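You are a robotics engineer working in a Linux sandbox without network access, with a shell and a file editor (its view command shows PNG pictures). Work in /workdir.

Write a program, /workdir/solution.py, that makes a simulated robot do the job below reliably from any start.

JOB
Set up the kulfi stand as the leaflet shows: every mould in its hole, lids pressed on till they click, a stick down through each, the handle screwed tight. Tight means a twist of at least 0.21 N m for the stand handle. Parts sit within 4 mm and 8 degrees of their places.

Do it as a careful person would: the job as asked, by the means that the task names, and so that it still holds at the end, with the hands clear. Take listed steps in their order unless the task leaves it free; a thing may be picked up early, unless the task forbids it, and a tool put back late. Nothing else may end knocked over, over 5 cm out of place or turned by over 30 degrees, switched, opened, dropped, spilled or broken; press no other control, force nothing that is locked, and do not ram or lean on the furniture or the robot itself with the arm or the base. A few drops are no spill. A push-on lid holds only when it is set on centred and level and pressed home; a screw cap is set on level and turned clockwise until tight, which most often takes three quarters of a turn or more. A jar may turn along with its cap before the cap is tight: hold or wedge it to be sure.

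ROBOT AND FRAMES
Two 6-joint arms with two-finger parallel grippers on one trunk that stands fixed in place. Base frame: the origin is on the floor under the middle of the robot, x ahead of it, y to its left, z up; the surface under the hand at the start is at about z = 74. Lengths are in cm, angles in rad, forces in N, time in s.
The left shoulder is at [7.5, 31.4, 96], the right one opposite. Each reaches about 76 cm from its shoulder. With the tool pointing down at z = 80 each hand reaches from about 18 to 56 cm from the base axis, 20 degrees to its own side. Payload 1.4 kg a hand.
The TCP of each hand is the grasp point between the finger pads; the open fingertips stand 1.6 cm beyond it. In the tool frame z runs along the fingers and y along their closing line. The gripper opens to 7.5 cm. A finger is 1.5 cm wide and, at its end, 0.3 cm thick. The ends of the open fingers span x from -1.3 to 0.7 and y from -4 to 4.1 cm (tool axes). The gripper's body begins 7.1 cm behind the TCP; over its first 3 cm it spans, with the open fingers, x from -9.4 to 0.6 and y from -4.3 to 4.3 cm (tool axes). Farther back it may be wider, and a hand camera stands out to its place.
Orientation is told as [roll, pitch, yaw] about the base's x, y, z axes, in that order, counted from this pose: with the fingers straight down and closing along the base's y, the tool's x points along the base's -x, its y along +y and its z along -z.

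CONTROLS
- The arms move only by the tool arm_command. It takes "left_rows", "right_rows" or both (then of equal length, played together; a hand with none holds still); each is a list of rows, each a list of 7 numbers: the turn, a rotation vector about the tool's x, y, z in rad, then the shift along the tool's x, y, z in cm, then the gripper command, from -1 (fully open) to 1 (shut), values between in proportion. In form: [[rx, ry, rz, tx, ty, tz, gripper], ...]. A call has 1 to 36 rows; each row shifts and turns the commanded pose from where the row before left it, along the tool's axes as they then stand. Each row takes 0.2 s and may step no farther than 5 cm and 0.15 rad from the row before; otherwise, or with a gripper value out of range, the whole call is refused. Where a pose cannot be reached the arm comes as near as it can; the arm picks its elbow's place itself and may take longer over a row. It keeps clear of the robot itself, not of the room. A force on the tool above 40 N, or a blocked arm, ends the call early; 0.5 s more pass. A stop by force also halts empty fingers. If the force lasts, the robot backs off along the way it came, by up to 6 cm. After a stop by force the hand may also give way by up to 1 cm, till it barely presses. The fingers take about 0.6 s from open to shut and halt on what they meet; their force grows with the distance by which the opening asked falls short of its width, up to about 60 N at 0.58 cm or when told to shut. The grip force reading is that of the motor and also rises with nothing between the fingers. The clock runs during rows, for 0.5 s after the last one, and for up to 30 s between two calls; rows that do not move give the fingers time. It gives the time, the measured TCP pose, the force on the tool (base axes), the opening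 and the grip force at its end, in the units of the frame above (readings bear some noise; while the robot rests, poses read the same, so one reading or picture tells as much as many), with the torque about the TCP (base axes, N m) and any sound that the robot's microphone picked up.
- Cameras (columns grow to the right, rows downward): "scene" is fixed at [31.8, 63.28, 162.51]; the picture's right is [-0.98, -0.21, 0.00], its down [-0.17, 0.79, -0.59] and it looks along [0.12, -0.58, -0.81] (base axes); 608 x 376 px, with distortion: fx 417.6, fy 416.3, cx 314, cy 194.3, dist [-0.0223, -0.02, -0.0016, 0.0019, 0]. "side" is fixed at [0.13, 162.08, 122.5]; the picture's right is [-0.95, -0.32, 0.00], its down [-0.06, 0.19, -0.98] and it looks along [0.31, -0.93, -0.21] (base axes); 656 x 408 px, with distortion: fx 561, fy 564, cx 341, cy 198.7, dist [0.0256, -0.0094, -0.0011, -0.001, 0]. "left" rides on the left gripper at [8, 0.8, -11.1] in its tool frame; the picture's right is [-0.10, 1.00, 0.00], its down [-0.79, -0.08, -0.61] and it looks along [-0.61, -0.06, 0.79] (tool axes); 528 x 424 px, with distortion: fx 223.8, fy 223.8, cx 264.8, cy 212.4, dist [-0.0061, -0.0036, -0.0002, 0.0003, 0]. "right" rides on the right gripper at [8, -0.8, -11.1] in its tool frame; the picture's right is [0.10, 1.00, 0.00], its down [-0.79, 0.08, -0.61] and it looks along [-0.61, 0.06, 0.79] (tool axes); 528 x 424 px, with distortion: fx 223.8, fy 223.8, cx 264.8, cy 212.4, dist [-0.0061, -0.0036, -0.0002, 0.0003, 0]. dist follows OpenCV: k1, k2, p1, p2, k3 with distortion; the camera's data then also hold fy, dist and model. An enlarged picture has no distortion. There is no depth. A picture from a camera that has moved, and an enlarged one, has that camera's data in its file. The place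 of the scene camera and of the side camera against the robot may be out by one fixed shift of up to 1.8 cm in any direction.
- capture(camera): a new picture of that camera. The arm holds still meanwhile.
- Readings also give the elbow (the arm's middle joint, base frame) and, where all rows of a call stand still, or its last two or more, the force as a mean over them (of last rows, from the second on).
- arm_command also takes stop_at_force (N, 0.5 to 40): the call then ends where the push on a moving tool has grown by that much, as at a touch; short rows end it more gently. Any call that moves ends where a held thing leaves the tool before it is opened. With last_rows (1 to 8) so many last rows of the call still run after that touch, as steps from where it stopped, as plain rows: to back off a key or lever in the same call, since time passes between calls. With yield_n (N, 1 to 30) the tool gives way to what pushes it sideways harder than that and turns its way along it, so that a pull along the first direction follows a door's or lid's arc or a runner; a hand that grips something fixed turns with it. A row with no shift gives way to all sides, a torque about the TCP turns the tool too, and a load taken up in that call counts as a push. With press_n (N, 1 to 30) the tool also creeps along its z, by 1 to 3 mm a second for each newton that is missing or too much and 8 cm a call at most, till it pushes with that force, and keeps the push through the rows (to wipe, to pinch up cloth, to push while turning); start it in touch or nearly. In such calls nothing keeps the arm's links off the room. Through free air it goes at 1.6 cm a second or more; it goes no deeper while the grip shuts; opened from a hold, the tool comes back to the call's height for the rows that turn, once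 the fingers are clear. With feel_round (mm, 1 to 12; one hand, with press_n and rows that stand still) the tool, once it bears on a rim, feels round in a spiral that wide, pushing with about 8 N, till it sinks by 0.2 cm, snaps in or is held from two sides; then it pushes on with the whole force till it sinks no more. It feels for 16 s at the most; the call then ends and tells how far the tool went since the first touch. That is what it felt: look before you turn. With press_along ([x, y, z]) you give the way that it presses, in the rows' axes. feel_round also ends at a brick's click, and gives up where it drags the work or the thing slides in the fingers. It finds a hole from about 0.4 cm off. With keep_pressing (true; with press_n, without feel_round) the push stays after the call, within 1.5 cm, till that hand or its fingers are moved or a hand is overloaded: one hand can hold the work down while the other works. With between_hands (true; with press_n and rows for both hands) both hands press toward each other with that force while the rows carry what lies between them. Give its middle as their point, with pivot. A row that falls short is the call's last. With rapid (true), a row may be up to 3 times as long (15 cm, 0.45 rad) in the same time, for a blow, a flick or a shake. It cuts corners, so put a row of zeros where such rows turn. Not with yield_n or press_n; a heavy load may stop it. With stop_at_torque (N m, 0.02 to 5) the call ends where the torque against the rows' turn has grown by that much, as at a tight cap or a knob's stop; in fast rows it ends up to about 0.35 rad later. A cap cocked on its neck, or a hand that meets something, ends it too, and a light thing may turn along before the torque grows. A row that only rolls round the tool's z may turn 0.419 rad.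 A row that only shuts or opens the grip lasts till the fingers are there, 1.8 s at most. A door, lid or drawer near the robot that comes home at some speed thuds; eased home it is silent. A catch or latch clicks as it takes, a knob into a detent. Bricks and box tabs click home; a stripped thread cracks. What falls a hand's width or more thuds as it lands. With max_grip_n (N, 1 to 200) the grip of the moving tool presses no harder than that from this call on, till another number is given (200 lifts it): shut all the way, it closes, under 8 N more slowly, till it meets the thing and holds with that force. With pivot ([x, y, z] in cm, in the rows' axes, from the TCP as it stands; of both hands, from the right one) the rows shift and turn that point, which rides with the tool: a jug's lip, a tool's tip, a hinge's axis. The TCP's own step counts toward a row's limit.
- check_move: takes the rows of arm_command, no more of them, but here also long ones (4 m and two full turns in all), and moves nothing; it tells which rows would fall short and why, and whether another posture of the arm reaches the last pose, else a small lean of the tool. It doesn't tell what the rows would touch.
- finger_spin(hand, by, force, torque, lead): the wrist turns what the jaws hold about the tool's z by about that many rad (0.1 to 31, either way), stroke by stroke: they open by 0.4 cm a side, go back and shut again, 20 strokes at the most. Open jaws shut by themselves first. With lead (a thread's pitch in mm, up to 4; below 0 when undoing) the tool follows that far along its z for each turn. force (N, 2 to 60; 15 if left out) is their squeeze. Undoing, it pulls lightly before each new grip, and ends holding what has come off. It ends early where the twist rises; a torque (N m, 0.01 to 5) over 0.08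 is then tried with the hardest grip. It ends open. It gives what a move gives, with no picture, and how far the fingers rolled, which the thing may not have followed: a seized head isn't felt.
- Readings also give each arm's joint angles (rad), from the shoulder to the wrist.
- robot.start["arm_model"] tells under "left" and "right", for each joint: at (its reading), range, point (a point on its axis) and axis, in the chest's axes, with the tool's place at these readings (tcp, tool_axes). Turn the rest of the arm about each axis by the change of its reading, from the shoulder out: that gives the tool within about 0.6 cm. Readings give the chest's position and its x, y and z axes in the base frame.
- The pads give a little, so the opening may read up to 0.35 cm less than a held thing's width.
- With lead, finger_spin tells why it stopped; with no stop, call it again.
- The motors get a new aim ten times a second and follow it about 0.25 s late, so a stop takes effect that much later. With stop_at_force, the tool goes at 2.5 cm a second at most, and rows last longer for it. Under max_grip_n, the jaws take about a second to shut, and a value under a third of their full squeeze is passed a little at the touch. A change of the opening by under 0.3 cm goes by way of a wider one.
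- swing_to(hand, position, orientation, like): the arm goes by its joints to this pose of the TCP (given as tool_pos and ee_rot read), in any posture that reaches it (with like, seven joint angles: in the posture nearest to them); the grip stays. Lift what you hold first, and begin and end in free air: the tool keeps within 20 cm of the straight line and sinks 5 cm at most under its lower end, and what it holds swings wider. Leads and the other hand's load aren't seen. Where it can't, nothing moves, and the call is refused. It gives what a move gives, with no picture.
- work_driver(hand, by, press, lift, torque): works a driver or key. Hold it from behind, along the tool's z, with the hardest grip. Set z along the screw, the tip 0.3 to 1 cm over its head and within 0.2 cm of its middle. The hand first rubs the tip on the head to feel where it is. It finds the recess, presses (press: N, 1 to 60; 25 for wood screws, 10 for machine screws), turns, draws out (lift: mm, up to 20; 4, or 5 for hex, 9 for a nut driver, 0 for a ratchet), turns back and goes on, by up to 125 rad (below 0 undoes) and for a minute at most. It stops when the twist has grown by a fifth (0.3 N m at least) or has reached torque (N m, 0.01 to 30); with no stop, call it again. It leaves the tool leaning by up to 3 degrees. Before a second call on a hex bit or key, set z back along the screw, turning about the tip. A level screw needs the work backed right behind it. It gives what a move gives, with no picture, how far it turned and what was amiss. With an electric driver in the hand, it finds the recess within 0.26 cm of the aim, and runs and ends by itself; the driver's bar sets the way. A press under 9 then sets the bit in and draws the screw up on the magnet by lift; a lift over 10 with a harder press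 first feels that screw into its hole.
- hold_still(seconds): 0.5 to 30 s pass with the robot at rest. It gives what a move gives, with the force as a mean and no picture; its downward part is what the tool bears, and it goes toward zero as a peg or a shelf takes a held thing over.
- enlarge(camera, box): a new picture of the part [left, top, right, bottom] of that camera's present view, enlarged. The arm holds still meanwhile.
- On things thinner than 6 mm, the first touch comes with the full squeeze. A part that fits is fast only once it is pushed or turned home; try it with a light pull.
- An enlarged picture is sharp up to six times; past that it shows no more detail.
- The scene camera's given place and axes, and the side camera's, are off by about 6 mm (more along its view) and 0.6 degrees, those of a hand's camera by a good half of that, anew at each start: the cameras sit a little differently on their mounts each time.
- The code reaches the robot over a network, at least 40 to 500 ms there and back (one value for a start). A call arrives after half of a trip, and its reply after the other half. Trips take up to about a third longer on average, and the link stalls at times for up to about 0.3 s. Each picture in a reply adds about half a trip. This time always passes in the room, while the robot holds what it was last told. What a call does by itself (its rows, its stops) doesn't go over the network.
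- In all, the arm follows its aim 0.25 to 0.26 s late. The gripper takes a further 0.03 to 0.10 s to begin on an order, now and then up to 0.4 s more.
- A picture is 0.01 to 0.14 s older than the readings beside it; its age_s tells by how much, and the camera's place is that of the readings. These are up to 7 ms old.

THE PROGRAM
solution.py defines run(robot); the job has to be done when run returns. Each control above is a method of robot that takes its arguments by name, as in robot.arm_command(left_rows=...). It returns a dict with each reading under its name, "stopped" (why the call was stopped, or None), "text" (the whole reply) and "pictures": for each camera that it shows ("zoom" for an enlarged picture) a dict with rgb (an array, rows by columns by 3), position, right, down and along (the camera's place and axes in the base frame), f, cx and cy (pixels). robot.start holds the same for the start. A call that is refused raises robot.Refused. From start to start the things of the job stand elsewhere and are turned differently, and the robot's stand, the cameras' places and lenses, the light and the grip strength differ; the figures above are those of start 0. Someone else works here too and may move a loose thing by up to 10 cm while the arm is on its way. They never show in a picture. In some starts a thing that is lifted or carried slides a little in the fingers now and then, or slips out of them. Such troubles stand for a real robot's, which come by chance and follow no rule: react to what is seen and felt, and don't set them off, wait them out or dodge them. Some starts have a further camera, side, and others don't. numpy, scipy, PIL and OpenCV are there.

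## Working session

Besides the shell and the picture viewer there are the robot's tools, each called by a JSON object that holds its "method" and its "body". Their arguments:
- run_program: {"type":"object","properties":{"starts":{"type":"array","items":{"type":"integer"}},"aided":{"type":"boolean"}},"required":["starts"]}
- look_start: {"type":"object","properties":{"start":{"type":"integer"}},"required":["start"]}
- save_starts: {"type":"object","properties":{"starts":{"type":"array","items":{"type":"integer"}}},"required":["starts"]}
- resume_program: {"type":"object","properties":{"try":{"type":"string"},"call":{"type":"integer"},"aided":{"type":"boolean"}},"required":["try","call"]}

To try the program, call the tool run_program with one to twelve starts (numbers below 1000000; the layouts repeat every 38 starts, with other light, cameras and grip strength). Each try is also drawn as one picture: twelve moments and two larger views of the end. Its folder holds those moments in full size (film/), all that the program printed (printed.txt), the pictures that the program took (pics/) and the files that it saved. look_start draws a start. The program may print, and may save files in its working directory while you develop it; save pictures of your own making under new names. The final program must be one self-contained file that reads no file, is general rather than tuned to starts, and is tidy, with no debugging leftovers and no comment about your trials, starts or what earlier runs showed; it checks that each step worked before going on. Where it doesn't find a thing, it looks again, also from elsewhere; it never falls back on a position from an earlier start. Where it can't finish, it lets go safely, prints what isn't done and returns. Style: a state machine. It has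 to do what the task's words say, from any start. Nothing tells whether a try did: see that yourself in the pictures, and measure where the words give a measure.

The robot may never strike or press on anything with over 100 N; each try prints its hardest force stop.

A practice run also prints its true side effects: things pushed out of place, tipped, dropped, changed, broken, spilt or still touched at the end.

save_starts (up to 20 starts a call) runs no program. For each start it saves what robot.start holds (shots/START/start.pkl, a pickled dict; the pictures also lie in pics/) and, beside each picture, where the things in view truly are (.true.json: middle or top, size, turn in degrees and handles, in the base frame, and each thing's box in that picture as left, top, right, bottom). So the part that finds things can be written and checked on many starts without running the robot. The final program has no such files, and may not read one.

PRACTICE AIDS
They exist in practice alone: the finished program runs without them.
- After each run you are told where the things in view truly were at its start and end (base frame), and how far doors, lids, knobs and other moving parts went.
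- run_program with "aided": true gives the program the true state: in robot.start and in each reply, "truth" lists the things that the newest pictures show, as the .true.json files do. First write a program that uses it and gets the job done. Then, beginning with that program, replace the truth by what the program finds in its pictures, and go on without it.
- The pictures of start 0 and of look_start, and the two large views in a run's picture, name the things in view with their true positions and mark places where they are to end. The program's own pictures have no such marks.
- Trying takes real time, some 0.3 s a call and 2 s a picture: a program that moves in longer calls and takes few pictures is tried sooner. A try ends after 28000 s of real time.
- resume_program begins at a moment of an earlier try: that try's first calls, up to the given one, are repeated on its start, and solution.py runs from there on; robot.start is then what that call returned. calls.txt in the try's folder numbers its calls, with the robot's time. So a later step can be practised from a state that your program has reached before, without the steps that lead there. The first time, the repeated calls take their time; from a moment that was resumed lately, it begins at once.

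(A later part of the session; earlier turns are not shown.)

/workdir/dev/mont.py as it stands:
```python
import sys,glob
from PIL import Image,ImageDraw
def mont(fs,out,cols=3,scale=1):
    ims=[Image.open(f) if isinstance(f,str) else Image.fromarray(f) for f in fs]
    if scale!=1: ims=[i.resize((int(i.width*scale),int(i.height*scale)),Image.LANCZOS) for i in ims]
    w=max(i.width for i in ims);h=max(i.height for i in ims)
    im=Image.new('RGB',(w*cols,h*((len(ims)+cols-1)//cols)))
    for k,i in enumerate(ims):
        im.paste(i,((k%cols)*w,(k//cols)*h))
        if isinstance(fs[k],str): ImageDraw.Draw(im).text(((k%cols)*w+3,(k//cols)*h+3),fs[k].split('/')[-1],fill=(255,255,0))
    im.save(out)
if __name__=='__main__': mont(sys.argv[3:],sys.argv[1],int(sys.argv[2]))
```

View /tmp/end32.png

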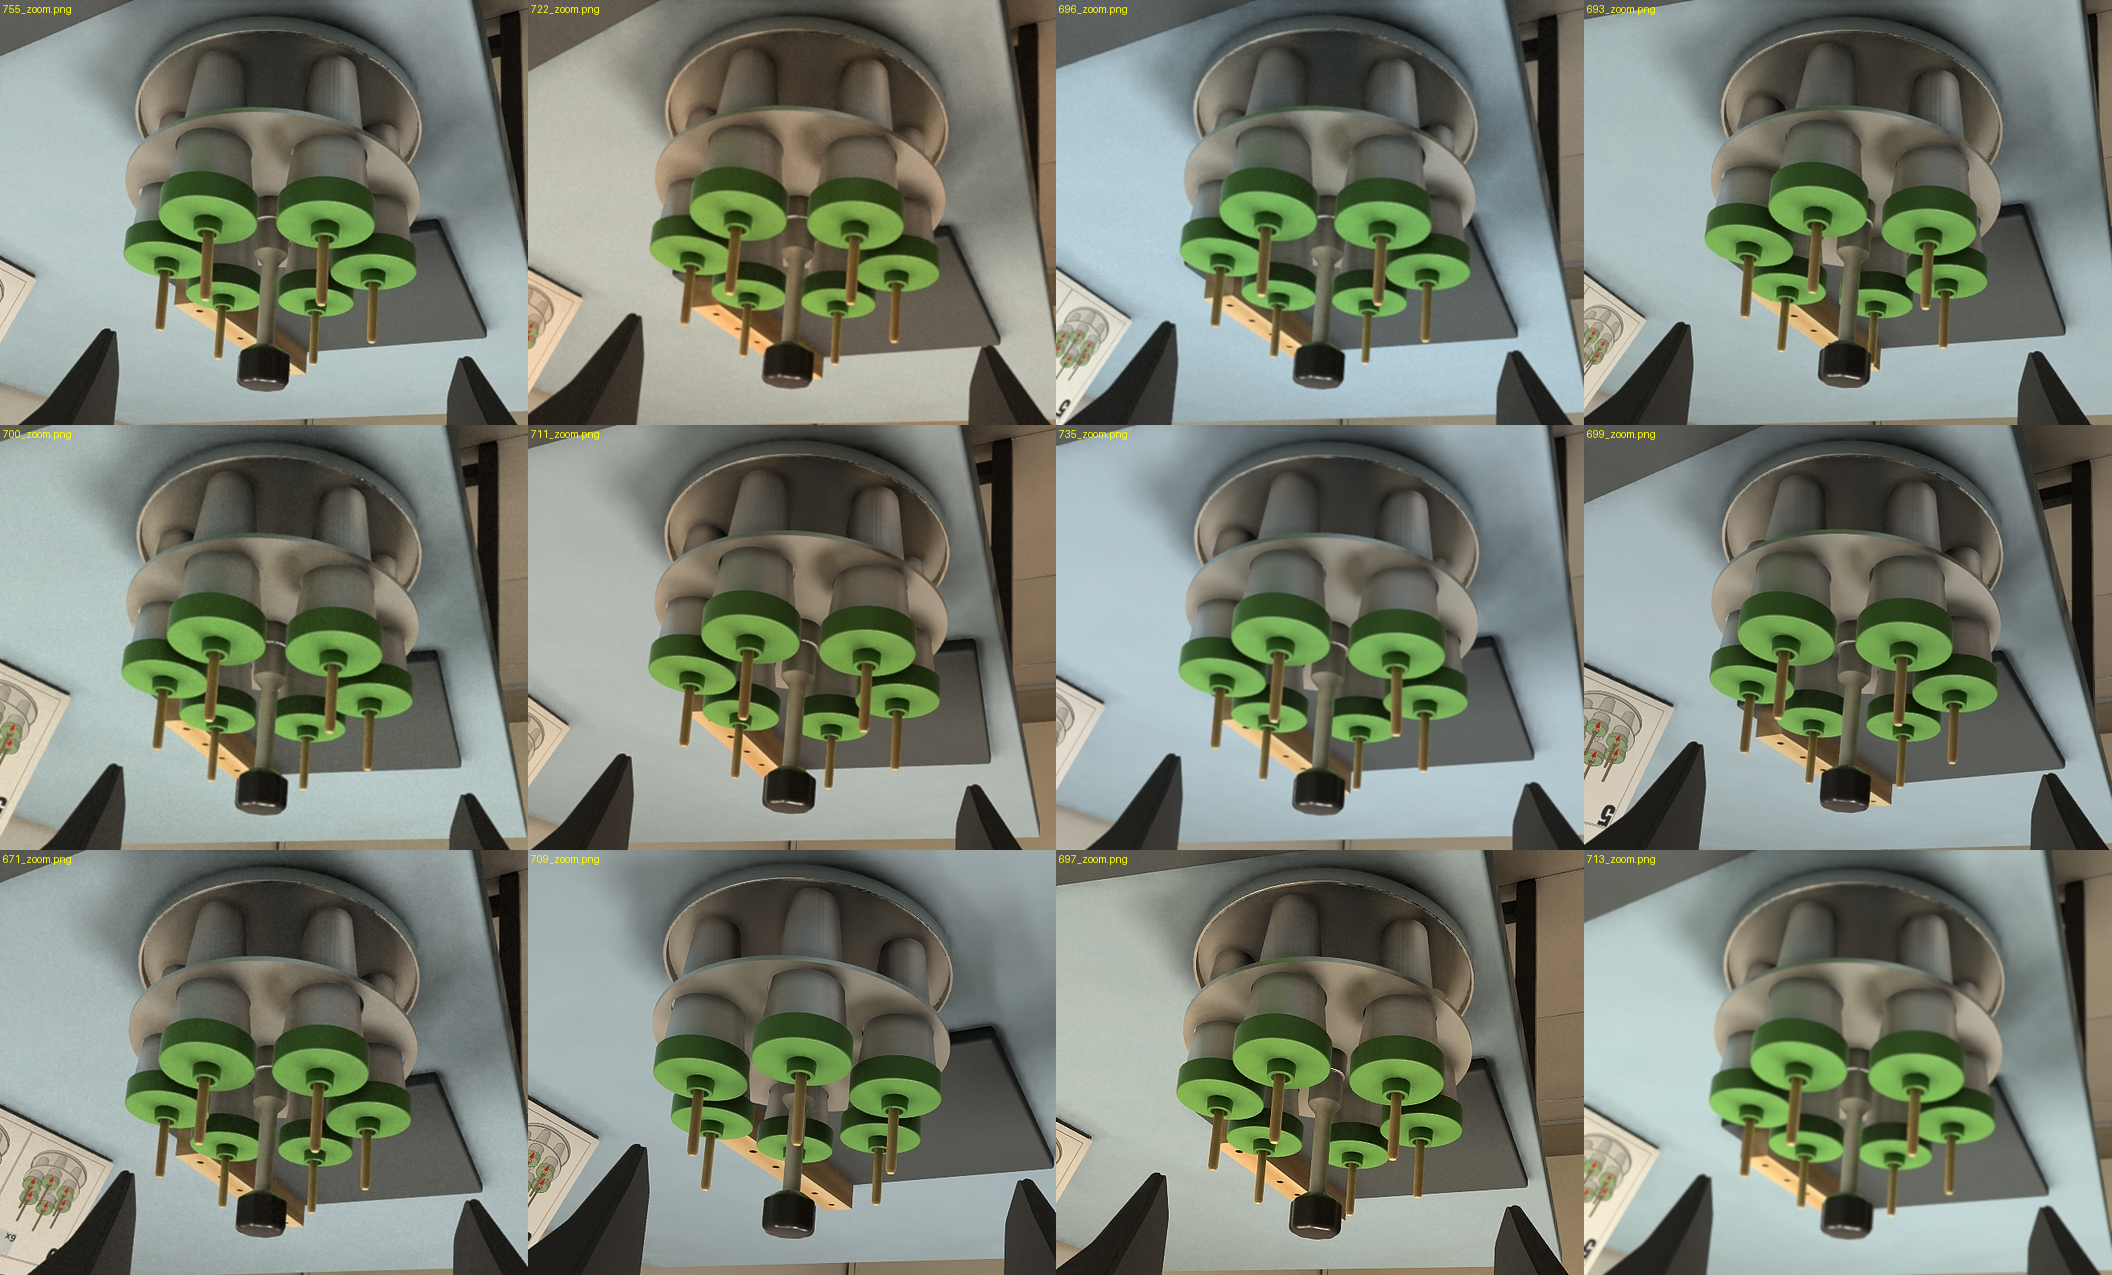

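View /tmp/a.png

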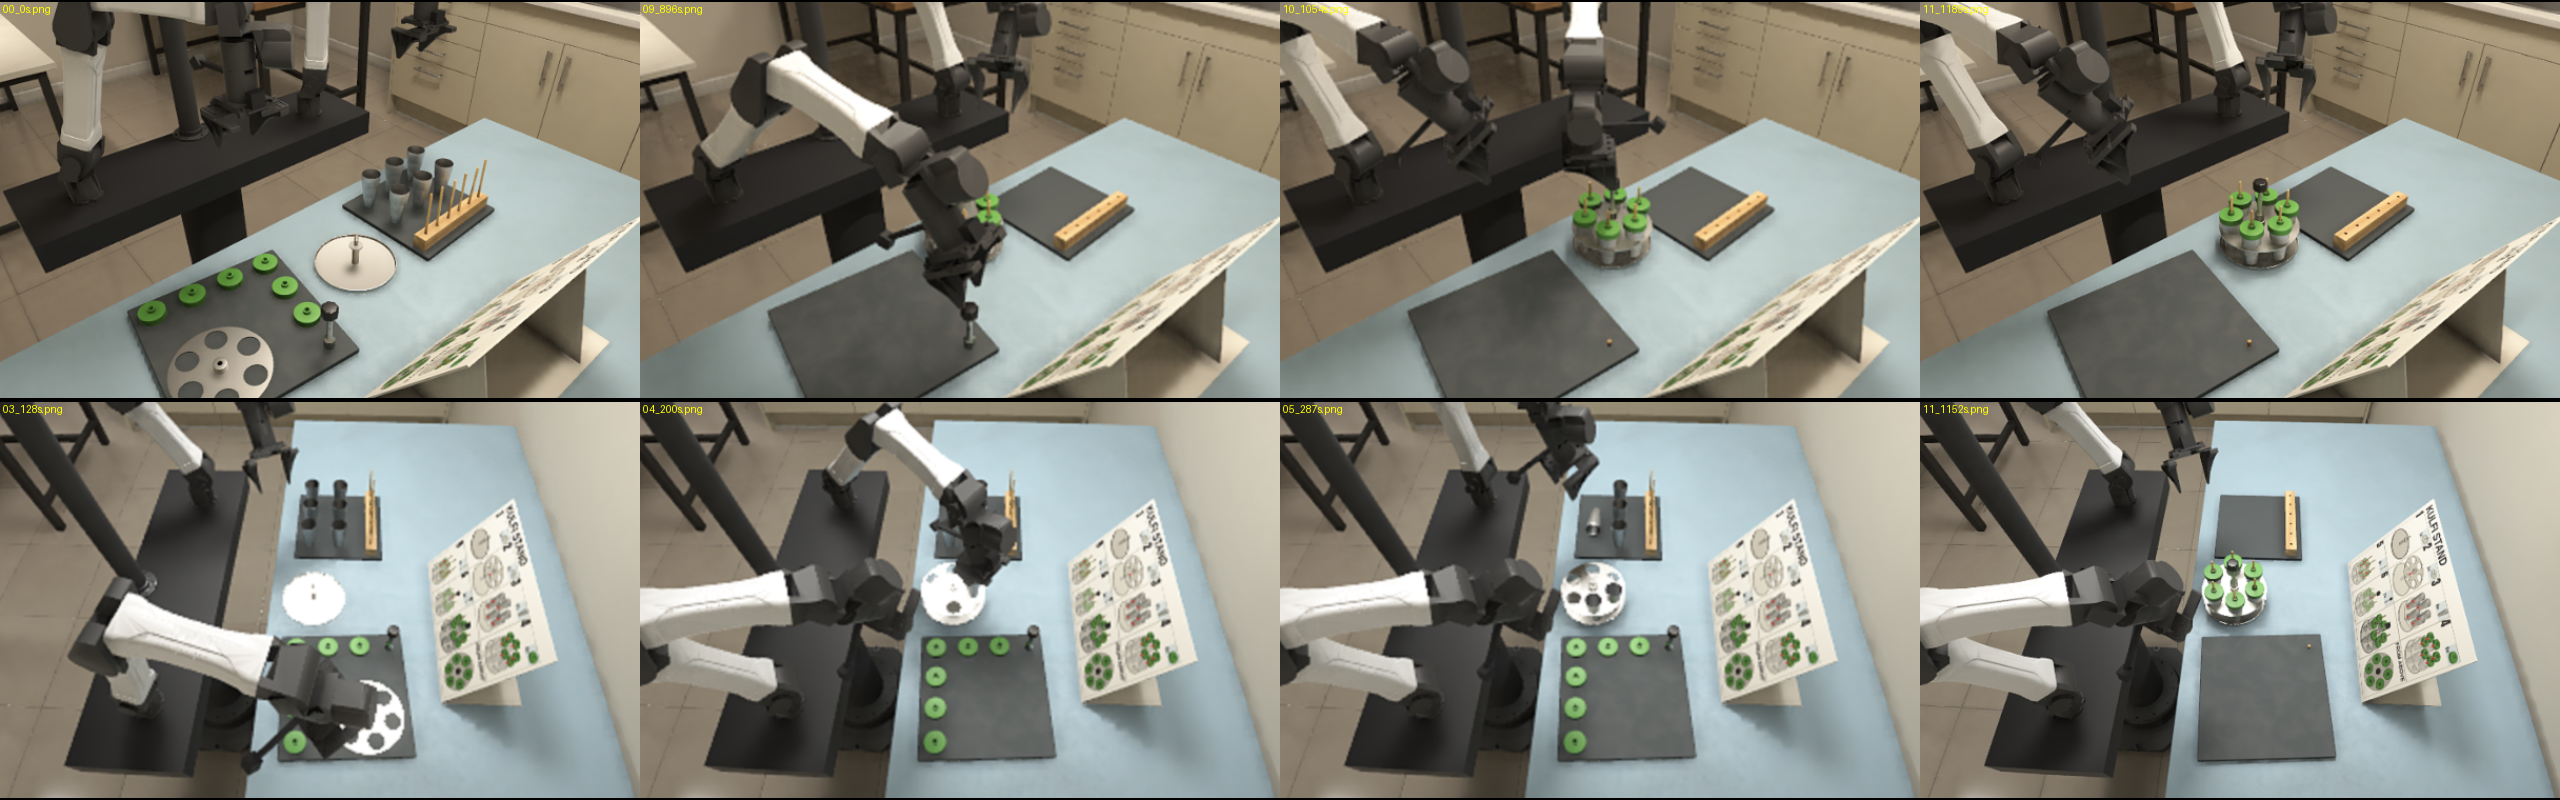

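{"method": "run_program", "body": {"starts": [105,106,107,108,109,110,111,112,113,114,115,116]}}

```text
start 105: the program ran to its end; ended at 1146 s after 675 calls; force stops 0; side effects: none; picture: runs/033_start105/film.png
truly, at the start (base frame, cm): kulfi stand middle [46.9, 5.0, 78.1], turned -92.0 degrees; holder plate middle [53.4, -27.2, 76.0], turned -75.0 degrees; kulfi mould middle [34.8, 39.2, 79.6], turned -86.0 degrees; kulfi mould middle [35.3, 31.0, 79.6], turned -86.0 degrees; kulfi mould middle [35.9, 22.8, 79.6], turned -86.0 degrees; kulfi mould middle [43.2, 39.8, 79.6], turned -86.0 degrees; kulfi mould middle [43.8, 31.6, 79.6], turned -86.0 degrees; kulfi mould middle [44.4, 23.4, 79.6], turned -86.0 degrees; bamboo stick middle [52.4, 42.4, 81.7], turned -86.0 degrees; bamboo stick middle [52.9, 38.3, 81.7], turned -86.0 degrees; bamboo stick middle [53.1, 34.3, 81.7], turned -86.0 degrees; bamboo stick middle [53.4, 30.3, 81.7], turned -86.0 degrees; bamboo stick middle [53.5, 26.2, 81.7], turned -86.0 degrees; bamboo stick middle [53.8, 22.4, 81.7], turned -86.0 degrees; mould lid middle [35.6, -9.8, 76.2], turned -89.0 degrees; mould lid middle [35.7, -17.6, 76.2], turned -89.0 degrees
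truly, at the end (base frame, cm): kulfi stand middle [40.0, 6.4, 78.1], turned -104.0 degrees; holder plate middle [40.0, 6.4, 80.0], turned -37.0 degrees; kulfi mould middle [39.4, 0.5, 78.7], turned -97.0 degrees; kulfi mould middle [44.8, 2.7, 78.7], turned -132.0 degrees; kulfi mould middle [45.5, 8.7, 78.7], turned -142.0 degrees; kulfi mould middle [40.8, 12.4, 78.7], turned -140.0 degrees; kulfi mould middle [34.5, 4.1, 78.7], turned -143.0 degrees; kulfi mould middle [35.2, 10.1, 78.7], turned 157.0 degrees; bamboo stick middle [35.1, 10.1, 81.1], turned -147.0 degrees; bamboo stick middle [40.8, 12.4, 81.1], turned -137.0 degrees; bamboo stick middle [34.4, 4.1, 81.1], turned -143.0 degrees; bamboo stick middle [45.5, 8.6, 81.1], turned -125.0 degrees; bamboo stick middle [39.4, 0.5, 81.1], turned -132.0 degrees; bamboo stick middle [44.8, 2.6, 81.1], turned -121.0 degrees; mould lid middle [35.2, 10.1, 83.1], turned -78.0 degrees; mould lid middle [44.8, 2.7, 83.1], turned -60.0 degrees
pick: the stand is not where it should be
aim: the right hand cannot reach [43.4  8.3 86.3]
screw: the stand is not where it was
the stand is set up; the handle bore a twist of 0.52 N m

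start 106: the program ran to its end; ended at 996 s after 649 calls; force stops 0; side effects: none; picture: runs/033_start106/film.png
truly, at the start (base frame, cm): kulfi stand middle [49.4, 5.7, 78.1], turned -94.0 degrees; holder plate middle [54.2, -27.2, 76.0], turned -73.0 degrees; kulfi mould middle [36.7, 40.0, 79.6], turned -91.0 degrees; kulfi mould middle [36.6, 31.8, 79.6], turned -91.0 degrees; kulfi mould middle [36.5, 23.6, 79.6], turned -91.0 degrees; kulfi mould middle [45.2, 39.8, 79.6], turned -91.0 degrees; kulfi mould middle [45.1, 31.6, 79.6], turned -91.0 degrees; kulfi mould middle [45.0, 23.4, 79.6], turned -91.0 degrees; bamboo stick middle [54.5, 41.7, 81.7], turned -91.0 degrees; bamboo stick middle [54.8, 37.5, 81.7], turned -91.0 degrees; bamboo stick middle [54.6, 33.5, 81.7], turned -91.0 degrees; bamboo stick middle [54.5, 29.5, 81.7], turned -91.0 degrees; bamboo stick middle [54.3, 25.5, 81.7], turned -91.0 degrees; bamboo stick middle [54.2, 21.7, 81.7], turned -91.0 degrees; mould lid middle [35.7, -10.5, 76.2], turned -87.0 degrees; mould lid middle [36.2, -18.3, 76.2], turned -87.0 degrees
truly, at the end (base frame, cm): kulfi stand middle [39.1, 5.5, 78.1], turned -93.0 degrees; holder plate middle [39.1, 5.5, 80.0], turned -25.0 degrees; kulfi mould middle [43.9, 8.9, 78.7], turned -179.0 degrees; kulfi mould middle [44.5, 3.0, 78.7], turned -130.0 degrees; kulfi mould middle [39.6, -0.5, 78.7], turned -62.0 degrees; kulfi mould middle [33.6, 7.9, 78.7], turned 146.0 degrees; kulfi mould middle [34.1, 2.0, 78.7], turned -139.0 degrees; kulfi mould middle [38.4, 11.4, 78.7], turned -111.0 degrees; bamboo stick middle [33.7, 7.9, 81.1], turned -143.0 degrees; bamboo stick middle [38.4, 11.4, 81.1], turned -130.0 degrees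; bamboo stick middle [34.2, 1.9, 81.1], turned -141.0 degrees; bamboo stick middle [44.0, 9.0, 81.1], turned -119.0 degrees; bamboo stick middle [39.7, -0.5, 81.1], turned -127.0 degrees; bamboo stick middle [44.5, 3.0, 81.1], turned -119.0 degrees; mould lid middle [33.6, 7.9, 83.1], turned -66.0 degrees; mould lid middle [44.5, 3.0, 83.1], turned -47.0 degrees
the stand is set up; the handle bore a twist of 0.53 N m

start 107: the program ran to its end; ended at 975 s after 626 calls; force stops 0; side effects: none; picture: runs/033_start107/film.png
truly, at the start (base frame, cm): kulfi stand middle [50.3, 7.2, 78.1], turned -87.0 degrees; holder plate middle [55.9, -25.9, 76.0], turned -70.0 degrees; kulfi mould middle [36.5, 40.2, 79.6], turned -90.0 degrees; kulfi mould middle [36.5, 32.0, 79.6], turned -90.0 degrees; kulfi mould middle [36.5, 23.8, 79.6], turned -90.0 degrees; kulfi mould middle [45.0, 40.2, 79.6], turned -90.0 degrees; kulfi mould middle [45.0, 32.0, 79.6], turned -90.0 degrees; kulfi mould middle [45.0, 23.8, 79.6], turned -90.0 degrees; bamboo stick middle [54.3, 42.2, 81.7], turned -90.0 degrees; bamboo stick middle [54.7, 38.0, 81.7], turned -90.0 degrees; bamboo stick middle [54.5, 34.0, 81.7], turned -90.0 degrees; bamboo stick middle [54.5, 30.0, 81.7], turned -90.0 degrees; bamboo stick middle [54.3, 26.0, 81.7], turned -90.0 degrees; bamboo stick middle [54.3, 22.2, 81.7], turned -90.0 degrees; mould lid middle [36.5, -10.3, 76.2], turned -84.0 degrees; mould lid middle [37.4, -18.0, 76.2], turned -84.0 degrees
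truly, at the end (base frame, cm): kulfi stand middle [39.5, 5.6, 78.1], turned -86.0 degrees; holder plate middle [39.5, 5.6, 80.0], turned -27.0 degrees; kulfi mould middle [44.5, 8.8, 78.7], turned -179.0 degrees; kulfi mould middle [44.9, 3.0, 78.7], turned -130.0 degrees; kulfi mould middle [40.0, -0.4, 78.7], turned -61.0 degrees; kulfi mould middle [34.1, 8.4, 78.7], turned 136.0 degrees; kulfi mould middle [34.5, 2.3, 78.7], turned -139.0 degrees; kulfi mould middle [39.2, 11.6, 78.7], turned -111.0 degrees; bamboo stick middle [34.1, 8.4, 81.1], turned -143.0 degrees; bamboo stick middle [39.2, 11.5, 81.1], turned -130.0 degrees; bamboo stick middle [34.5, 2.3, 81.1], turned -141.0 degrees; bamboo stick middle [44.5, 8.9, 81.1], turned -120.0 degrees; bamboo stick middle [40.0, -0.5, 81.1], turned -126.0 degrees; bamboo stick middle [44.9, 3.0, 81.1], turned -115.0 degrees; mould lid middle [34.1, 8.4, 83.1], turned -63.0 degrees; mould lid middle [44.9, 3.0, 83.1], turned -44.0 degrees
the stand is set up; the handle bore a twist of 0.46 N m

start 108: the program ran to its end; ended at 1242 s after 660 calls; force stops 0; side effects: none; picture: runs/033_start108/film.png
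truly, at the start (base frame, cm): kulfi stand middle [51.6, 7.1, 78.1], turned -90.0 degrees; holder plate middle [55.1, -27.9, 76.0], turned -81.0 degrees; kulfi mould middle [36.5, 40.2, 79.6], turned -90.0 degrees; kulfi mould middle [36.5, 32.0, 79.6], turned -90.0 degrees; kulfi mould middle [36.5, 23.8, 79.6], turned -90.0 degrees; kulfi mould middle [45.0, 40.2, 79.6], turned -90.0 degrees; kulfi mould middle [45.0, 32.0, 79.6], turned -90.0 degrees; kulfi mould middle [45.0, 23.8, 79.6], turned -90.0 degrees; bamboo stick middle [54.3, 42.2, 81.7], turned -90.0 degrees; bamboo stick middle [54.7, 38.0, 81.7], turned -90.0 degrees; bamboo stick middle [54.5, 34.0, 81.7], turned -90.0 degrees; bamboo stick middle [54.5, 30.0, 81.7], turned -90.0 degrees; bamboo stick middle [54.3, 26.0, 81.7], turned -90.0 degrees; bamboo stick middle [54.3, 22.2, 81.7], turned -90.0 degrees; mould lid middle [39.1, -8.8, 76.2], turned -95.0 degrees; mould lid middle [38.5, -16.6, 76.2], turned -95.0 degrees
truly, at the end (base frame, cm): kulfi stand middle [39.6, 6.8, 78.1], turned -88.0 degrees; holder plate middle [39.7, 6.8, 80.0], turned -38.0 degrees; kulfi mould middle [38.8, 0.9, 78.7], turned -109.0 degrees; kulfi mould middle [44.4, 3.1, 78.7], turned -127.0 degrees; kulfi mould middle [45.2, 9.0, 78.7], turned -143.0 degrees; kulfi mould middle [34.9, 10.5, 78.7], turned -57.0 degrees; kulfi mould middle [40.5, 12.8, 78.7], turned -118.0 degrees; kulfi mould middle [34.1, 4.5, 78.7], turned -122.0 degrees; bamboo stick middle [34.9, 10.6, 81.1], turned -137.0 degrees; bamboo stick middle [34.1, 4.4, 81.1], turned -142.0 degrees; bamboo stick middle [40.6, 12.7, 81.1], turned -120.0 degrees; bamboo stick middle [38.8, 0.8, 81.1], turned -130.0 degrees; bamboo stick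 middle [45.2, 8.9, 81.1], turned -111.0 degrees; bamboo stick middle [44.5, 3.1, 81.1], turned -112.0 degrees; mould lid middle [34.9, 10.5, 83.1], turned -61.0 degrees; mould lid middle [44.4, 3.1, 83.1], turned -65.0 degrees
pick: the plate is not where it should be
aim: the right hand cannot reach [44.7  8.7 86.5]
not sure that a mould sits in its place
the stand is set up; the handle bore a twist of 0.45 N m

start 109: the program ran to its end; ended at 1080 s after 647 calls; force stops 0; side effects: none; picture: runs/033_start109/film.png
truly, at the start (base frame, cm): kulfi stand middle [51.4, 7.3, 78.1], turned -93.0 degrees; holder plate middle [51.3, -24.9, 76.0], turned -76.0 degrees; kulfi mould middle [34.4, 40.3, 79.6], turned -88.0 degrees; kulfi mould middle [34.7, 32.2, 79.6], turned -88.0 degrees; kulfi mould middle [35.0, 24.0, 79.6], turned -88.0 degrees; kulfi mould middle [42.9, 40.6, 79.6], turned -88.0 degrees; kulfi mould middle [43.2, 32.4, 79.6], turned -88.0 degrees; kulfi mould middle [43.5, 24.3, 79.6], turned -88.0 degrees; bamboo stick middle [52.1, 42.9, 81.7], turned -88.0 degrees; bamboo stick middle [52.6, 38.8, 81.7], turned -88.0 degrees; bamboo stick middle [52.6, 34.8, 81.7], turned -88.0 degrees; bamboo stick middle [52.8, 30.8, 81.7], turned -88.0 degrees; bamboo stick middle [52.7, 26.7, 81.7], turned -88.0 degrees; bamboo stick middle [52.8, 22.9, 81.7], turned -88.0 degrees; mould lid middle [33.8, -7.3, 76.2], turned -90.0 degrees; mould lid middle [33.8, -15.1, 76.2], turned -90.0 degrees
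truly, at the end (base frame, cm): kulfi stand middle [37.9, 7.2, 78.1], turned -95.0 degrees; holder plate middle [37.9, 7.1, 80.0], turned -32.0 degrees; kulfi mould middle [43.3, 9.9, 78.7], turned -167.0 degrees; kulfi mould middle [43.0, 3.8, 78.7], turned -127.0 degrees; kulfi mould middle [37.7, 1.1, 78.7], turned -70.0 degrees; kulfi mould middle [32.7, 10.4, 78.7], turned 138.0 degrees; kulfi mould middle [32.6, 4.4, 78.7], turned -137.0 degrees; kulfi mould middle [38.2, 13.2, 78.7], turned -109.0 degrees; bamboo stick middle [32.7, 10.4, 81.1], turned -143.0 degrees; bamboo stick middle [38.2, 13.1, 81.1], turned -129.0 degrees; bamboo stick middle [32.7, 4.4, 81.1], turned -140.0 degrees; bamboo stick middle [43.3, 9.9, 81.1], turned -119.0 degrees; bamboo stick middle [37.7, 1.1, 81.1], turned -127.0 degrees; bamboo stick middle [43.0, 3.9, 81.1], turned -115.0 degrees; mould lid middle [32.7, 10.4, 83.1], turned -83.0 degrees; mould lid middle [43.0, 3.8, 83.1], turned -65.0 degrees
the stand is set up; the handle bore a twist of 0.58 N m

start 110: the program ran to its end; ended at 1127 s after 668 calls; force stops 0; side effects: none; picture: runs/033_start110/film.png
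truly, at the start (base frame, cm): kulfi stand middle [51.6, 6.9, 78.1], turned -86.0 degrees; holder plate middle [50.4, -26.3, 76.0], turned -74.0 degrees; kulfi mould middle [34.9, 39.4, 79.6], turned -87.0 degrees; kulfi mould middle [35.3, 31.2, 79.6], turned -87.0 degrees; kulfi mould middle [35.8, 23.0, 79.6], turned -87.0 degrees; kulfi mould middle [43.4, 39.8, 79.6], turned -87.0 degrees; kulfi mould middle [43.8, 31.6, 79.6], turned -87.0 degrees; kulfi mould middle [44.2, 23.4, 79.6], turned -87.0 degrees; bamboo stick middle [52.6, 42.2, 81.7], turned -87.0 degrees; bamboo stick middle [53.2, 38.1, 81.7], turned -87.0 degrees; bamboo stick middle [53.2, 34.1, 81.7], turned -87.0 degrees; bamboo stick middle [53.4, 30.1, 81.7], turned -87.0 degrees; bamboo stick middle [53.4, 26.0, 81.7], turned -87.0 degrees; bamboo stick middle [53.6, 22.3, 81.7], turned -87.0 degrees; mould lid middle [32.4, -9.1, 76.2], turned -88.0 degrees; mould lid middle [32.6, -16.9, 76.2], turned -88.0 degrees
truly, at the end (base frame, cm): kulfi stand middle [37.3, 6.0, 78.1], turned -87.0 degrees; holder plate middle [37.4, 6.0, 80.0], turned -29.0 degrees; kulfi mould middle [42.5, 9.0, 78.7], turned -177.0 degrees; kulfi mould middle [42.5, 3.1, 78.7], turned -127.0 degrees; kulfi mould middle [37.5, -0.1, 78.7], turned -71.0 degrees; kulfi mould middle [32.1, 8.9, 78.7], turned 140.0 degrees; kulfi mould middle [32.2, 2.8, 78.7], turned -137.0 degrees; kulfi mould middle [37.1, 12.0, 78.7], turned -108.0 degrees; bamboo stick middle [32.0, 8.8, 81.1], turned -145.0 degrees; bamboo stick middle [37.1, 11.9, 81.1], turned -129.0 degrees; bamboo stick middle [32.2, 2.9, 81.1], turned -138.0 degrees; bamboo stick middle [42.5, 8.9, 81.1], turned -118.0 degrees; bamboo stick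 middle [37.5, 0.0, 81.1], turned -126.0 degrees; bamboo stick middle [42.6, 3.0, 81.1], turned -114.0 degrees; mould lid middle [32.1, 8.9, 83.1], turned -67.0 degrees; mould lid middle [42.5, 3.1, 83.1], turned -53.0 degrees
insert: the lid has caught on something
the stand is set up; the handle bore a twist of 0.51 N m

start 111: the program ran to its end; ended at 1134 s after 662 calls; force stops 0; side effects: none; picture: runs/033_start111/film.png
truly, at the start (base frame, cm): kulfi stand middle [48.8, 8.0, 78.1], turned -97.0 degrees; holder plate middle [56.5, -26.5, 76.0], turned -75.0 degrees; kulfi mould middle [38.7, 40.5, 79.6], turned -90.0 degrees; kulfi mould middle [38.7, 32.3, 79.6], turned -90.0 degrees; kulfi mould middle [38.7, 24.1, 79.6], turned -90.0 degrees; kulfi mould middle [47.2, 40.5, 79.6], turned -90.0 degrees; kulfi mould middle [47.2, 32.3, 79.6], turned -90.0 degrees; kulfi mould middle [47.2, 24.1, 79.6], turned -90.0 degrees; bamboo stick middle [56.6, 42.3, 81.7], turned -90.0 degrees; bamboo stick middle [56.8, 38.2, 81.7], turned -90.0 degrees; bamboo stick middle [56.7, 34.2, 81.7], turned -90.0 degrees; bamboo stick middle [56.7, 30.2, 81.7], turned -90.0 degrees; bamboo stick middle [56.5, 26.2, 81.7], turned -90.0 degrees; bamboo stick middle [56.5, 22.4, 81.7], turned -90.0 degrees; mould lid middle [38.8, -9.0, 76.2], turned -89.0 degrees; mould lid middle [38.9, -16.8, 76.2], turned -89.0 degrees
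truly, at the end (base frame, cm): kulfi stand middle [40.0, 6.4, 78.1], turned -96.0 degrees; holder plate middle [40.0, 6.4, 80.0], turned -31.0 degrees; kulfi mould middle [45.3, 9.3, 78.7], turned 174.0 degrees; kulfi mould middle [45.1, 3.3, 78.7], turned -128.0 degrees; kulfi mould middle [39.8, 0.4, 78.7], turned -70.0 degrees; kulfi mould middle [34.8, 9.5, 78.7], turned -109.0 degrees; kulfi mould middle [34.8, 3.4, 78.7], turned -136.0 degrees; kulfi mould middle [40.1, 12.4, 78.7], turned -108.0 degrees; bamboo stick middle [34.9, 9.5, 81.1], turned -138.0 degrees; bamboo stick middle [40.2, 12.3, 81.1], turned -128.0 degrees; bamboo stick middle [34.8, 3.4, 81.1], turned -138.0 degrees; bamboo stick middle [45.3, 9.2, 81.1], turned -117.0 degrees; bamboo stick middle [39.9, 0.4, 81.1], turned -125.0 degrees; bamboo stick middle [45.1, 3.2, 81.1], turned -114.0 degrees; mould lid middle [34.8, 9.5, 83.1], turned -56.0 degrees; mould lid middle [45.1, 3.3, 83.1], turned -59.0 degrees
pick: the plate is not where it should be
the stand is set up; the handle bore a twist of 0.52 N m

start 112: the program ran to its end; ended at 991 s after 668 calls; force stops 0; side effects: none; picture: runs/033_start112/film.png
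truly, at the start (base frame, cm): kulfi stand middle [46.9, 7.6, 78.1], turned -91.0 degrees; holder plate middle [54.5, -25.8, 76.0], turned -70.0 degrees; kulfi mould middle [36.0, 41.2, 79.6], turned -91.0 degrees; kulfi mould middle [35.8, 33.0, 79.6], turned -91.0 degrees; kulfi mould middle [35.6, 24.8, 79.6], turned -91.0 degrees; kulfi mould middle [44.5, 41.0, 79.6], turned -91.0 degrees; kulfi mould middle [44.3, 32.8, 79.6], turned -91.0 degrees; kulfi mould middle [44.1, 24.6, 79.6], turned -91.0 degrees; bamboo stick middle [53.9, 42.7, 81.7], turned -91.0 degrees; bamboo stick middle [54.0, 38.6, 81.7], turned -91.0 degrees; bamboo stick middle [53.9, 34.6, 81.7], turned -91.0 degrees; bamboo stick middle [53.8, 30.6, 81.7], turned -91.0 degrees; bamboo stick middle [53.5, 26.6, 81.7], turned -91.0 degrees; bamboo stick middle [53.4, 22.7, 81.7], turned -91.0 degrees; mould lid middle [35.2, -10.1, 76.2], turned -84.0 degrees; mould lid middle [36.0, -17.8, 76.2], turned -84.0 degrees
truly, at the end (base frame, cm): kulfi stand middle [38.5, 6.6, 78.1], turned -91.0 degrees; holder plate middle [38.5, 6.6, 80.0], turned -24.0 degrees; kulfi mould middle [43.4, 10.0, 78.7], turned 179.0 degrees; kulfi mould middle [39.1, 0.7, 78.7], turned -80.0 degrees; kulfi mould middle [43.9, 4.1, 78.7], turned -117.0 degrees; kulfi mould middle [33.0, 9.1, 78.7], turned 144.0 degrees; kulfi mould middle [37.9, 12.6, 78.7], turned -125.0 degrees; kulfi mould middle [33.6, 3.1, 78.7], turned -128.0 degrees; bamboo stick middle [32.9, 9.1, 81.1], turned -144.0 degrees; bamboo stick middle [37.8, 12.6, 81.1], turned -132.0 degrees; bamboo stick middle [33.6, 3.1, 81.1], turned -143.0 degrees; bamboo stick middle [43.4, 10.0, 81.1], turned -121.0 degrees; bamboo stick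 middle [39.1, 0.6, 81.1], turned -129.0 degrees; bamboo stick middle [43.9, 4.2, 81.1], turned -117.0 degrees; mould lid middle [33.0, 9.1, 83.1], turned -62.0 degrees; mould lid middle [43.9, 4.1, 83.1], turned -43.0 degrees
insert: the plate has caught on something
aim: the right hand cannot reach [42.7 10.1 86.3]
the stand is set up; the handle bore a twist of 0.57 N m

start 113: the program ran to its end; ended at 1001 s after 658 calls; force stops 0; side effects: none; picture: runs/033_start113/film.png
truly, at the start (base frame, cm): kulfi stand middle [47.6, 6.7, 78.1], turned -89.0 degrees; holder plate middle [53.6, -26.4, 76.0], turned -78.0 degrees; kulfi mould middle [37.2, 39.6, 79.6], turned -90.0 degrees; kulfi mould middle [37.2, 31.4, 79.6], turned -90.0 degrees; kulfi mould middle [37.3, 23.2, 79.6], turned -90.0 degrees; kulfi mould middle [45.7, 39.7, 79.6], turned -90.0 degrees; kulfi mould middle [45.7, 31.5, 79.6], turned -90.0 degrees; kulfi mould middle [45.8, 23.3, 79.6], turned -90.0 degrees; bamboo stick middle [55.0, 41.7, 81.7], turned -90.0 degrees; bamboo stick middle [55.4, 37.5, 81.7], turned -90.0 degrees; bamboo stick middle [55.2, 33.5, 81.7], turned -90.0 degrees; bamboo stick middle [55.2, 29.5, 81.7], turned -90.0 degrees; bamboo stick middle [55.1, 25.4, 81.7], turned -90.0 degrees; bamboo stick middle [55.1, 21.7, 81.7], turned -90.0 degrees; mould lid middle [36.8, -8.0, 76.2], turned -92.0 degrees; mould lid middle [36.5, -15.8, 76.2], turned -92.0 degrees
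truly, at the end (base frame, cm): kulfi stand middle [39.4, 6.5, 78.1], turned -88.0 degrees; holder plate middle [39.5, 6.5, 80.0], turned -33.0 degrees; kulfi mould middle [44.9, 9.2, 78.7], turned 176.0 degrees; kulfi mould middle [44.4, 3.2, 78.7], turned -126.0 degrees; kulfi mould middle [39.1, 0.6, 78.7], turned -66.0 degrees; kulfi mould middle [34.5, 9.8, 78.7], turned -57.0 degrees; kulfi mould middle [34.2, 3.8, 78.7], turned -134.0 degrees; kulfi mould middle [39.9, 12.5, 78.7], turned -107.0 degrees; bamboo stick middle [34.6, 9.7, 81.1], turned -138.0 degrees; bamboo stick middle [39.9, 12.4, 81.1], turned -127.0 degrees; bamboo stick middle [34.2, 3.7, 81.1], turned -137.0 degrees; bamboo stick middle [44.9, 9.1, 81.1], turned -116.0 degrees; bamboo stick middle [39.2, 0.6, 81.1], turned -125.0 degrees; bamboo stick middle [44.5, 3.1, 81.1], turned -113.0 degrees; mould lid middle [34.5, 9.8, 83.1], turned -92.0 degrees; mould lid middle [44.4, 3.2, 83.1], turned -65.0 degrees
the stand is set up; the handle bore a twist of 0.50 N m

start 114: the program ran to its end; ended at 1257 s after 649 calls; force stops 0; side effects: none; picture: runs/033_start114/film.png
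truly, at the start (base frame, cm): kulfi stand middle [52.1, 5.3, 78.1], turned -90.0 degrees; holder plate middle [54.7, -27.7, 76.0], turned -78.0 degrees; kulfi mould middle [36.2, 39.6, 79.6], turned -89.0 degrees; kulfi mould middle [36.5, 31.5, 79.6], turned -89.0 degrees; kulfi mould middle [36.7, 23.3, 79.6], turned -89.0 degrees; kulfi mould middle [44.7, 39.9, 79.6], turned -89.0 degrees; kulfi mould middle [45.0, 31.7, 79.6], turned -89.0 degrees; kulfi mould middle [45.2, 23.5, 79.6], turned -89.0 degrees; bamboo stick middle [54.0, 42.1, 81.7], turned -89.0 degrees; bamboo stick middle [54.5, 37.9, 81.7], turned -89.0 degrees; bamboo stick middle [54.4, 33.9, 81.7], turned -89.0 degrees; bamboo stick middle [54.5, 29.9, 81.7], turned -89.0 degrees; bamboo stick middle [54.4, 25.9, 81.7], turned -89.0 degrees; bamboo stick middle [54.5, 22.1, 81.7], turned -89.0 degrees; mould lid middle [37.7, -9.5, 76.2], turned -92.0 degrees; mould lid middle [37.5, -17.3, 76.2], turned -92.0 degrees
truly, at the end (base frame, cm): kulfi stand middle [40.1, 5.8, 78.1], turned -87.0 degrees; holder plate middle [40.1, 5.8, 80.0], turned -31.0 degrees; kulfi mould middle [45.4, 8.7, 78.7], turned -175.0 degrees; kulfi mould middle [45.2, 2.8, 78.7], turned -126.0 degrees; kulfi mould middle [40.0, -0.2, 78.7], turned -66.0 degrees; kulfi mould middle [35.0, 8.9, 78.7], turned 142.0 degrees; kulfi mould middle [35.0, 2.9, 78.7], turned -134.0 degrees; kulfi mould middle [40.2, 11.7, 78.7], turned -105.0 degrees; bamboo stick middle [35.1, 8.9, 81.1], turned -139.0 degrees; bamboo stick middle [40.2, 11.7, 81.1], turned -125.0 degrees; bamboo stick middle [35.0, 2.8, 81.1], turned -136.0 degrees; bamboo stick middle [45.5, 8.6, 81.1], turned -116.0 degrees; bamboo stick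 middle [40.0, -0.2, 81.1], turned -123.0 degrees; bamboo stick middle [45.3, 2.7, 81.1], turned -111.0 degrees; mould lid middle [35.0, 8.9, 83.1], turned -49.0 degrees; mould lid middle [45.2, 2.8, 83.1], turned -52.0 degrees
aim: the right hand cannot reach [44.5  8.5 86.3]
pick: the lid is not where it should be
the stand is set up; the handle bore a twist of 0.63 N m

start 115: the program ran to its end; ended at 1267 s after 401 calls; force stops 0; side effects: none; picture: runs/033_start115/film.png
truly, at the start (base frame, cm): kulfi stand middle [50.6, 6.5, 78.1], turned -93.0 degrees; holder plate middle [51.3, -28.1, 76.0], turned -82.0 degrees; kulfi mould middle [33.4, 39.2, 79.6], turned -88.0 degrees; kulfi mould middle [33.7, 31.0, 79.6], turned -88.0 degrees; kulfi mould middle [34.0, 22.8, 79.6], turned -88.0 degrees; kulfi mould middle [41.9, 39.5, 79.6], turned -88.0 degrees; kulfi mould middle [42.2, 31.3, 79.6], turned -88.0 degrees; kulfi mould middle [42.5, 23.1, 79.6], turned -88.0 degrees; bamboo stick middle [51.1, 41.8, 81.7], turned -88.0 degrees; bamboo stick middle [51.7, 37.7, 81.7], turned -88.0 degrees; bamboo stick middle [51.6, 33.7, 81.7], turned -88.0 degrees; bamboo stick middle [51.8, 29.7, 81.7], turned -88.0 degrees; bamboo stick middle [52.0, 25.7, 81.7], turned -88.0 degrees; bamboo stick middle [51.9, 21.8, 81.7], turned -88.0 degrees; mould lid middle [35.8, -8.6, 76.2], turned -96.0 degrees; mould lid middle [34.9, -16.4, 76.2], turned -96.0 degrees
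truly, at the end (base frame, cm): kulfi stand middle [37.4, 6.1, 78.1], turned -94.0 degrees; holder plate middle [47.5, -8.8, 77.9], turned -54.0 degrees; kulfi mould middle [33.4, 39.2, 79.6], turned -88.0 degrees; kulfi mould middle [33.7, 31.0, 79.6], turned -88.0 degrees; kulfi mould middle [34.0, 22.8, 79.6], turned -88.0 degrees; kulfi mould middle [41.9, 39.5, 79.6], turned -88.0 degrees; kulfi mould middle [42.2, 31.3, 79.6], turned -88.0 degrees; kulfi mould middle [42.5, 23.1, 79.6], turned -88.0 degrees; bamboo stick middle [51.1, 41.8, 81.7], turned -88.0 degrees; bamboo stick middle [51.7, 37.7, 81.7], turned -88.0 degrees; bamboo stick middle [51.6, 33.7, 81.7], turned -88.0 degrees; bamboo stick middle [51.8, 29.7, 81.7], turned -88.0 degrees; bamboo stick middle [52.0, 25.7, 81.7], turned -88.0 degrees; bamboo stick middle [51.9, 21.8, 81.7], turned -88.0 degrees; mould lid middle [35.8, -8.6, 76.2], turned -96.0 degrees; mould lid middle [34.9, -16.4, 76.2], turned -96.0 degrees
aim: the plate slipped out of the right hand
search: a plate is nowhere to be seen
search: a plate is nowhere to be seen
search: a plate is nowhere to be seen
not done: the handle is not tight; still to be placed: 1 plate, 6 mould, 6 lid, 6 stick, 1 handle

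start 116: the program ran to its end; ended at 1148 s after 640 calls; force stops 0; side effects: none; picture: runs/033_start116/film.png
truly, at the start (base frame, cm): kulfi stand middle [49.0, 6.8, 78.1], turned -93.0 degrees; holder plate middle [53.8, -26.7, 76.0], turned -73.0 degrees; kulfi mould middle [35.4, 39.1, 79.6], turned -86.0 degrees; kulfi mould middle [36.0, 31.0, 79.6], turned -86.0 degrees; kulfi mould middle [36.7, 22.8, 79.6], turned -86.0 degrees; kulfi mould middle [43.9, 39.8, 79.6], turned -86.0 degrees; kulfi mould middle [44.5, 31.6, 79.6], turned -86.0 degrees; kulfi mould middle [45.2, 23.5, 79.6], turned -86.0 degrees; bamboo stick middle [53.0, 42.5, 81.7], turned -86.0 degrees; bamboo stick middle [53.5, 38.4, 81.7], turned -86.0 degrees; bamboo stick middle [53.8, 34.4, 81.7], turned -86.0 degrees; bamboo stick middle [54.2, 30.4, 81.7], turned -86.0 degrees; bamboo stick middle [54.3, 26.3, 81.7], turned -86.0 degrees; bamboo stick middle [54.6, 22.5, 81.7], turned -86.0 degrees; mould lid middle [35.3, -10.0, 76.2], turned -87.0 degrees; mould lid middle [35.7, -17.8, 76.2], turned -87.0 degrees
truly, at the end (base frame, cm): kulfi stand middle [38.7, 5.1, 78.1], turned -94.0 degrees; holder plate middle [38.7, 5.1, 80.0], turned -25.0 degrees; kulfi mould middle [39.2, -0.9, 78.7], turned -86.0 degrees; kulfi mould middle [44.0, 2.6, 78.7], turned -119.0 degrees; kulfi mould middle [43.6, 8.5, 78.7], turned -144.0 degrees; kulfi mould middle [38.2, 11.1, 78.7], turned -130.0 degrees; kulfi mould middle [33.8, 1.5, 78.7], turned -128.0 degrees; kulfi mould middle [33.2, 7.4, 78.7], turned 175.0 degrees; bamboo stick middle [33.3, 7.5, 81.1], turned -141.0 degrees; bamboo stick middle [38.2, 11.0, 81.1], turned -126.0 degrees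; bamboo stick middle [33.8, 1.5, 81.1], turned -136.0 degrees; bamboo stick middle [43.6, 8.5, 81.1], turned -115.0 degrees; bamboo stick middle [39.2, -1.0, 81.1], turned -122.0 degrees; bamboo stick middle [44.1, 2.5, 81.1], turned -109.0 degrees; mould lid middle [33.2, 7.4, 83.1], turned -67.0 degrees; mould lid middle [44.0, 2.6, 83.1], turned -44.0 degrees
aim: the right hand cannot reach [43.8  8.8 86.5]
the stand is set up; the handle bore a twist of 0.56 N m
```

```bash
cd /workdir; cmp solution.py /tmp/final_031.py && echo same; wc -l solution.py; for s in $(seq 105 116); do ls runs/033_start$s/pics/*.png | tail -1; done > /tmp/l.txt; python dev/mont.py /tmp/end33.png 4 $(cat /tmp/l.txt); ls runs/033_start115; cat runs/033_start115/printed.txt
```

```text
same
1914 solution.py
calls.txt
film
film.png
pics
printed.txt
solution.py
aim: the plate slipped out of the right hand
search: a plate is nowhere to be seen
search: a plate is nowhere to be seen
search: a plate is nowhere to be seen
not done: the handle is not tight; still to be placed: 1 plate, 6 mould, 6 lid, 6 stick, 1 handle
```

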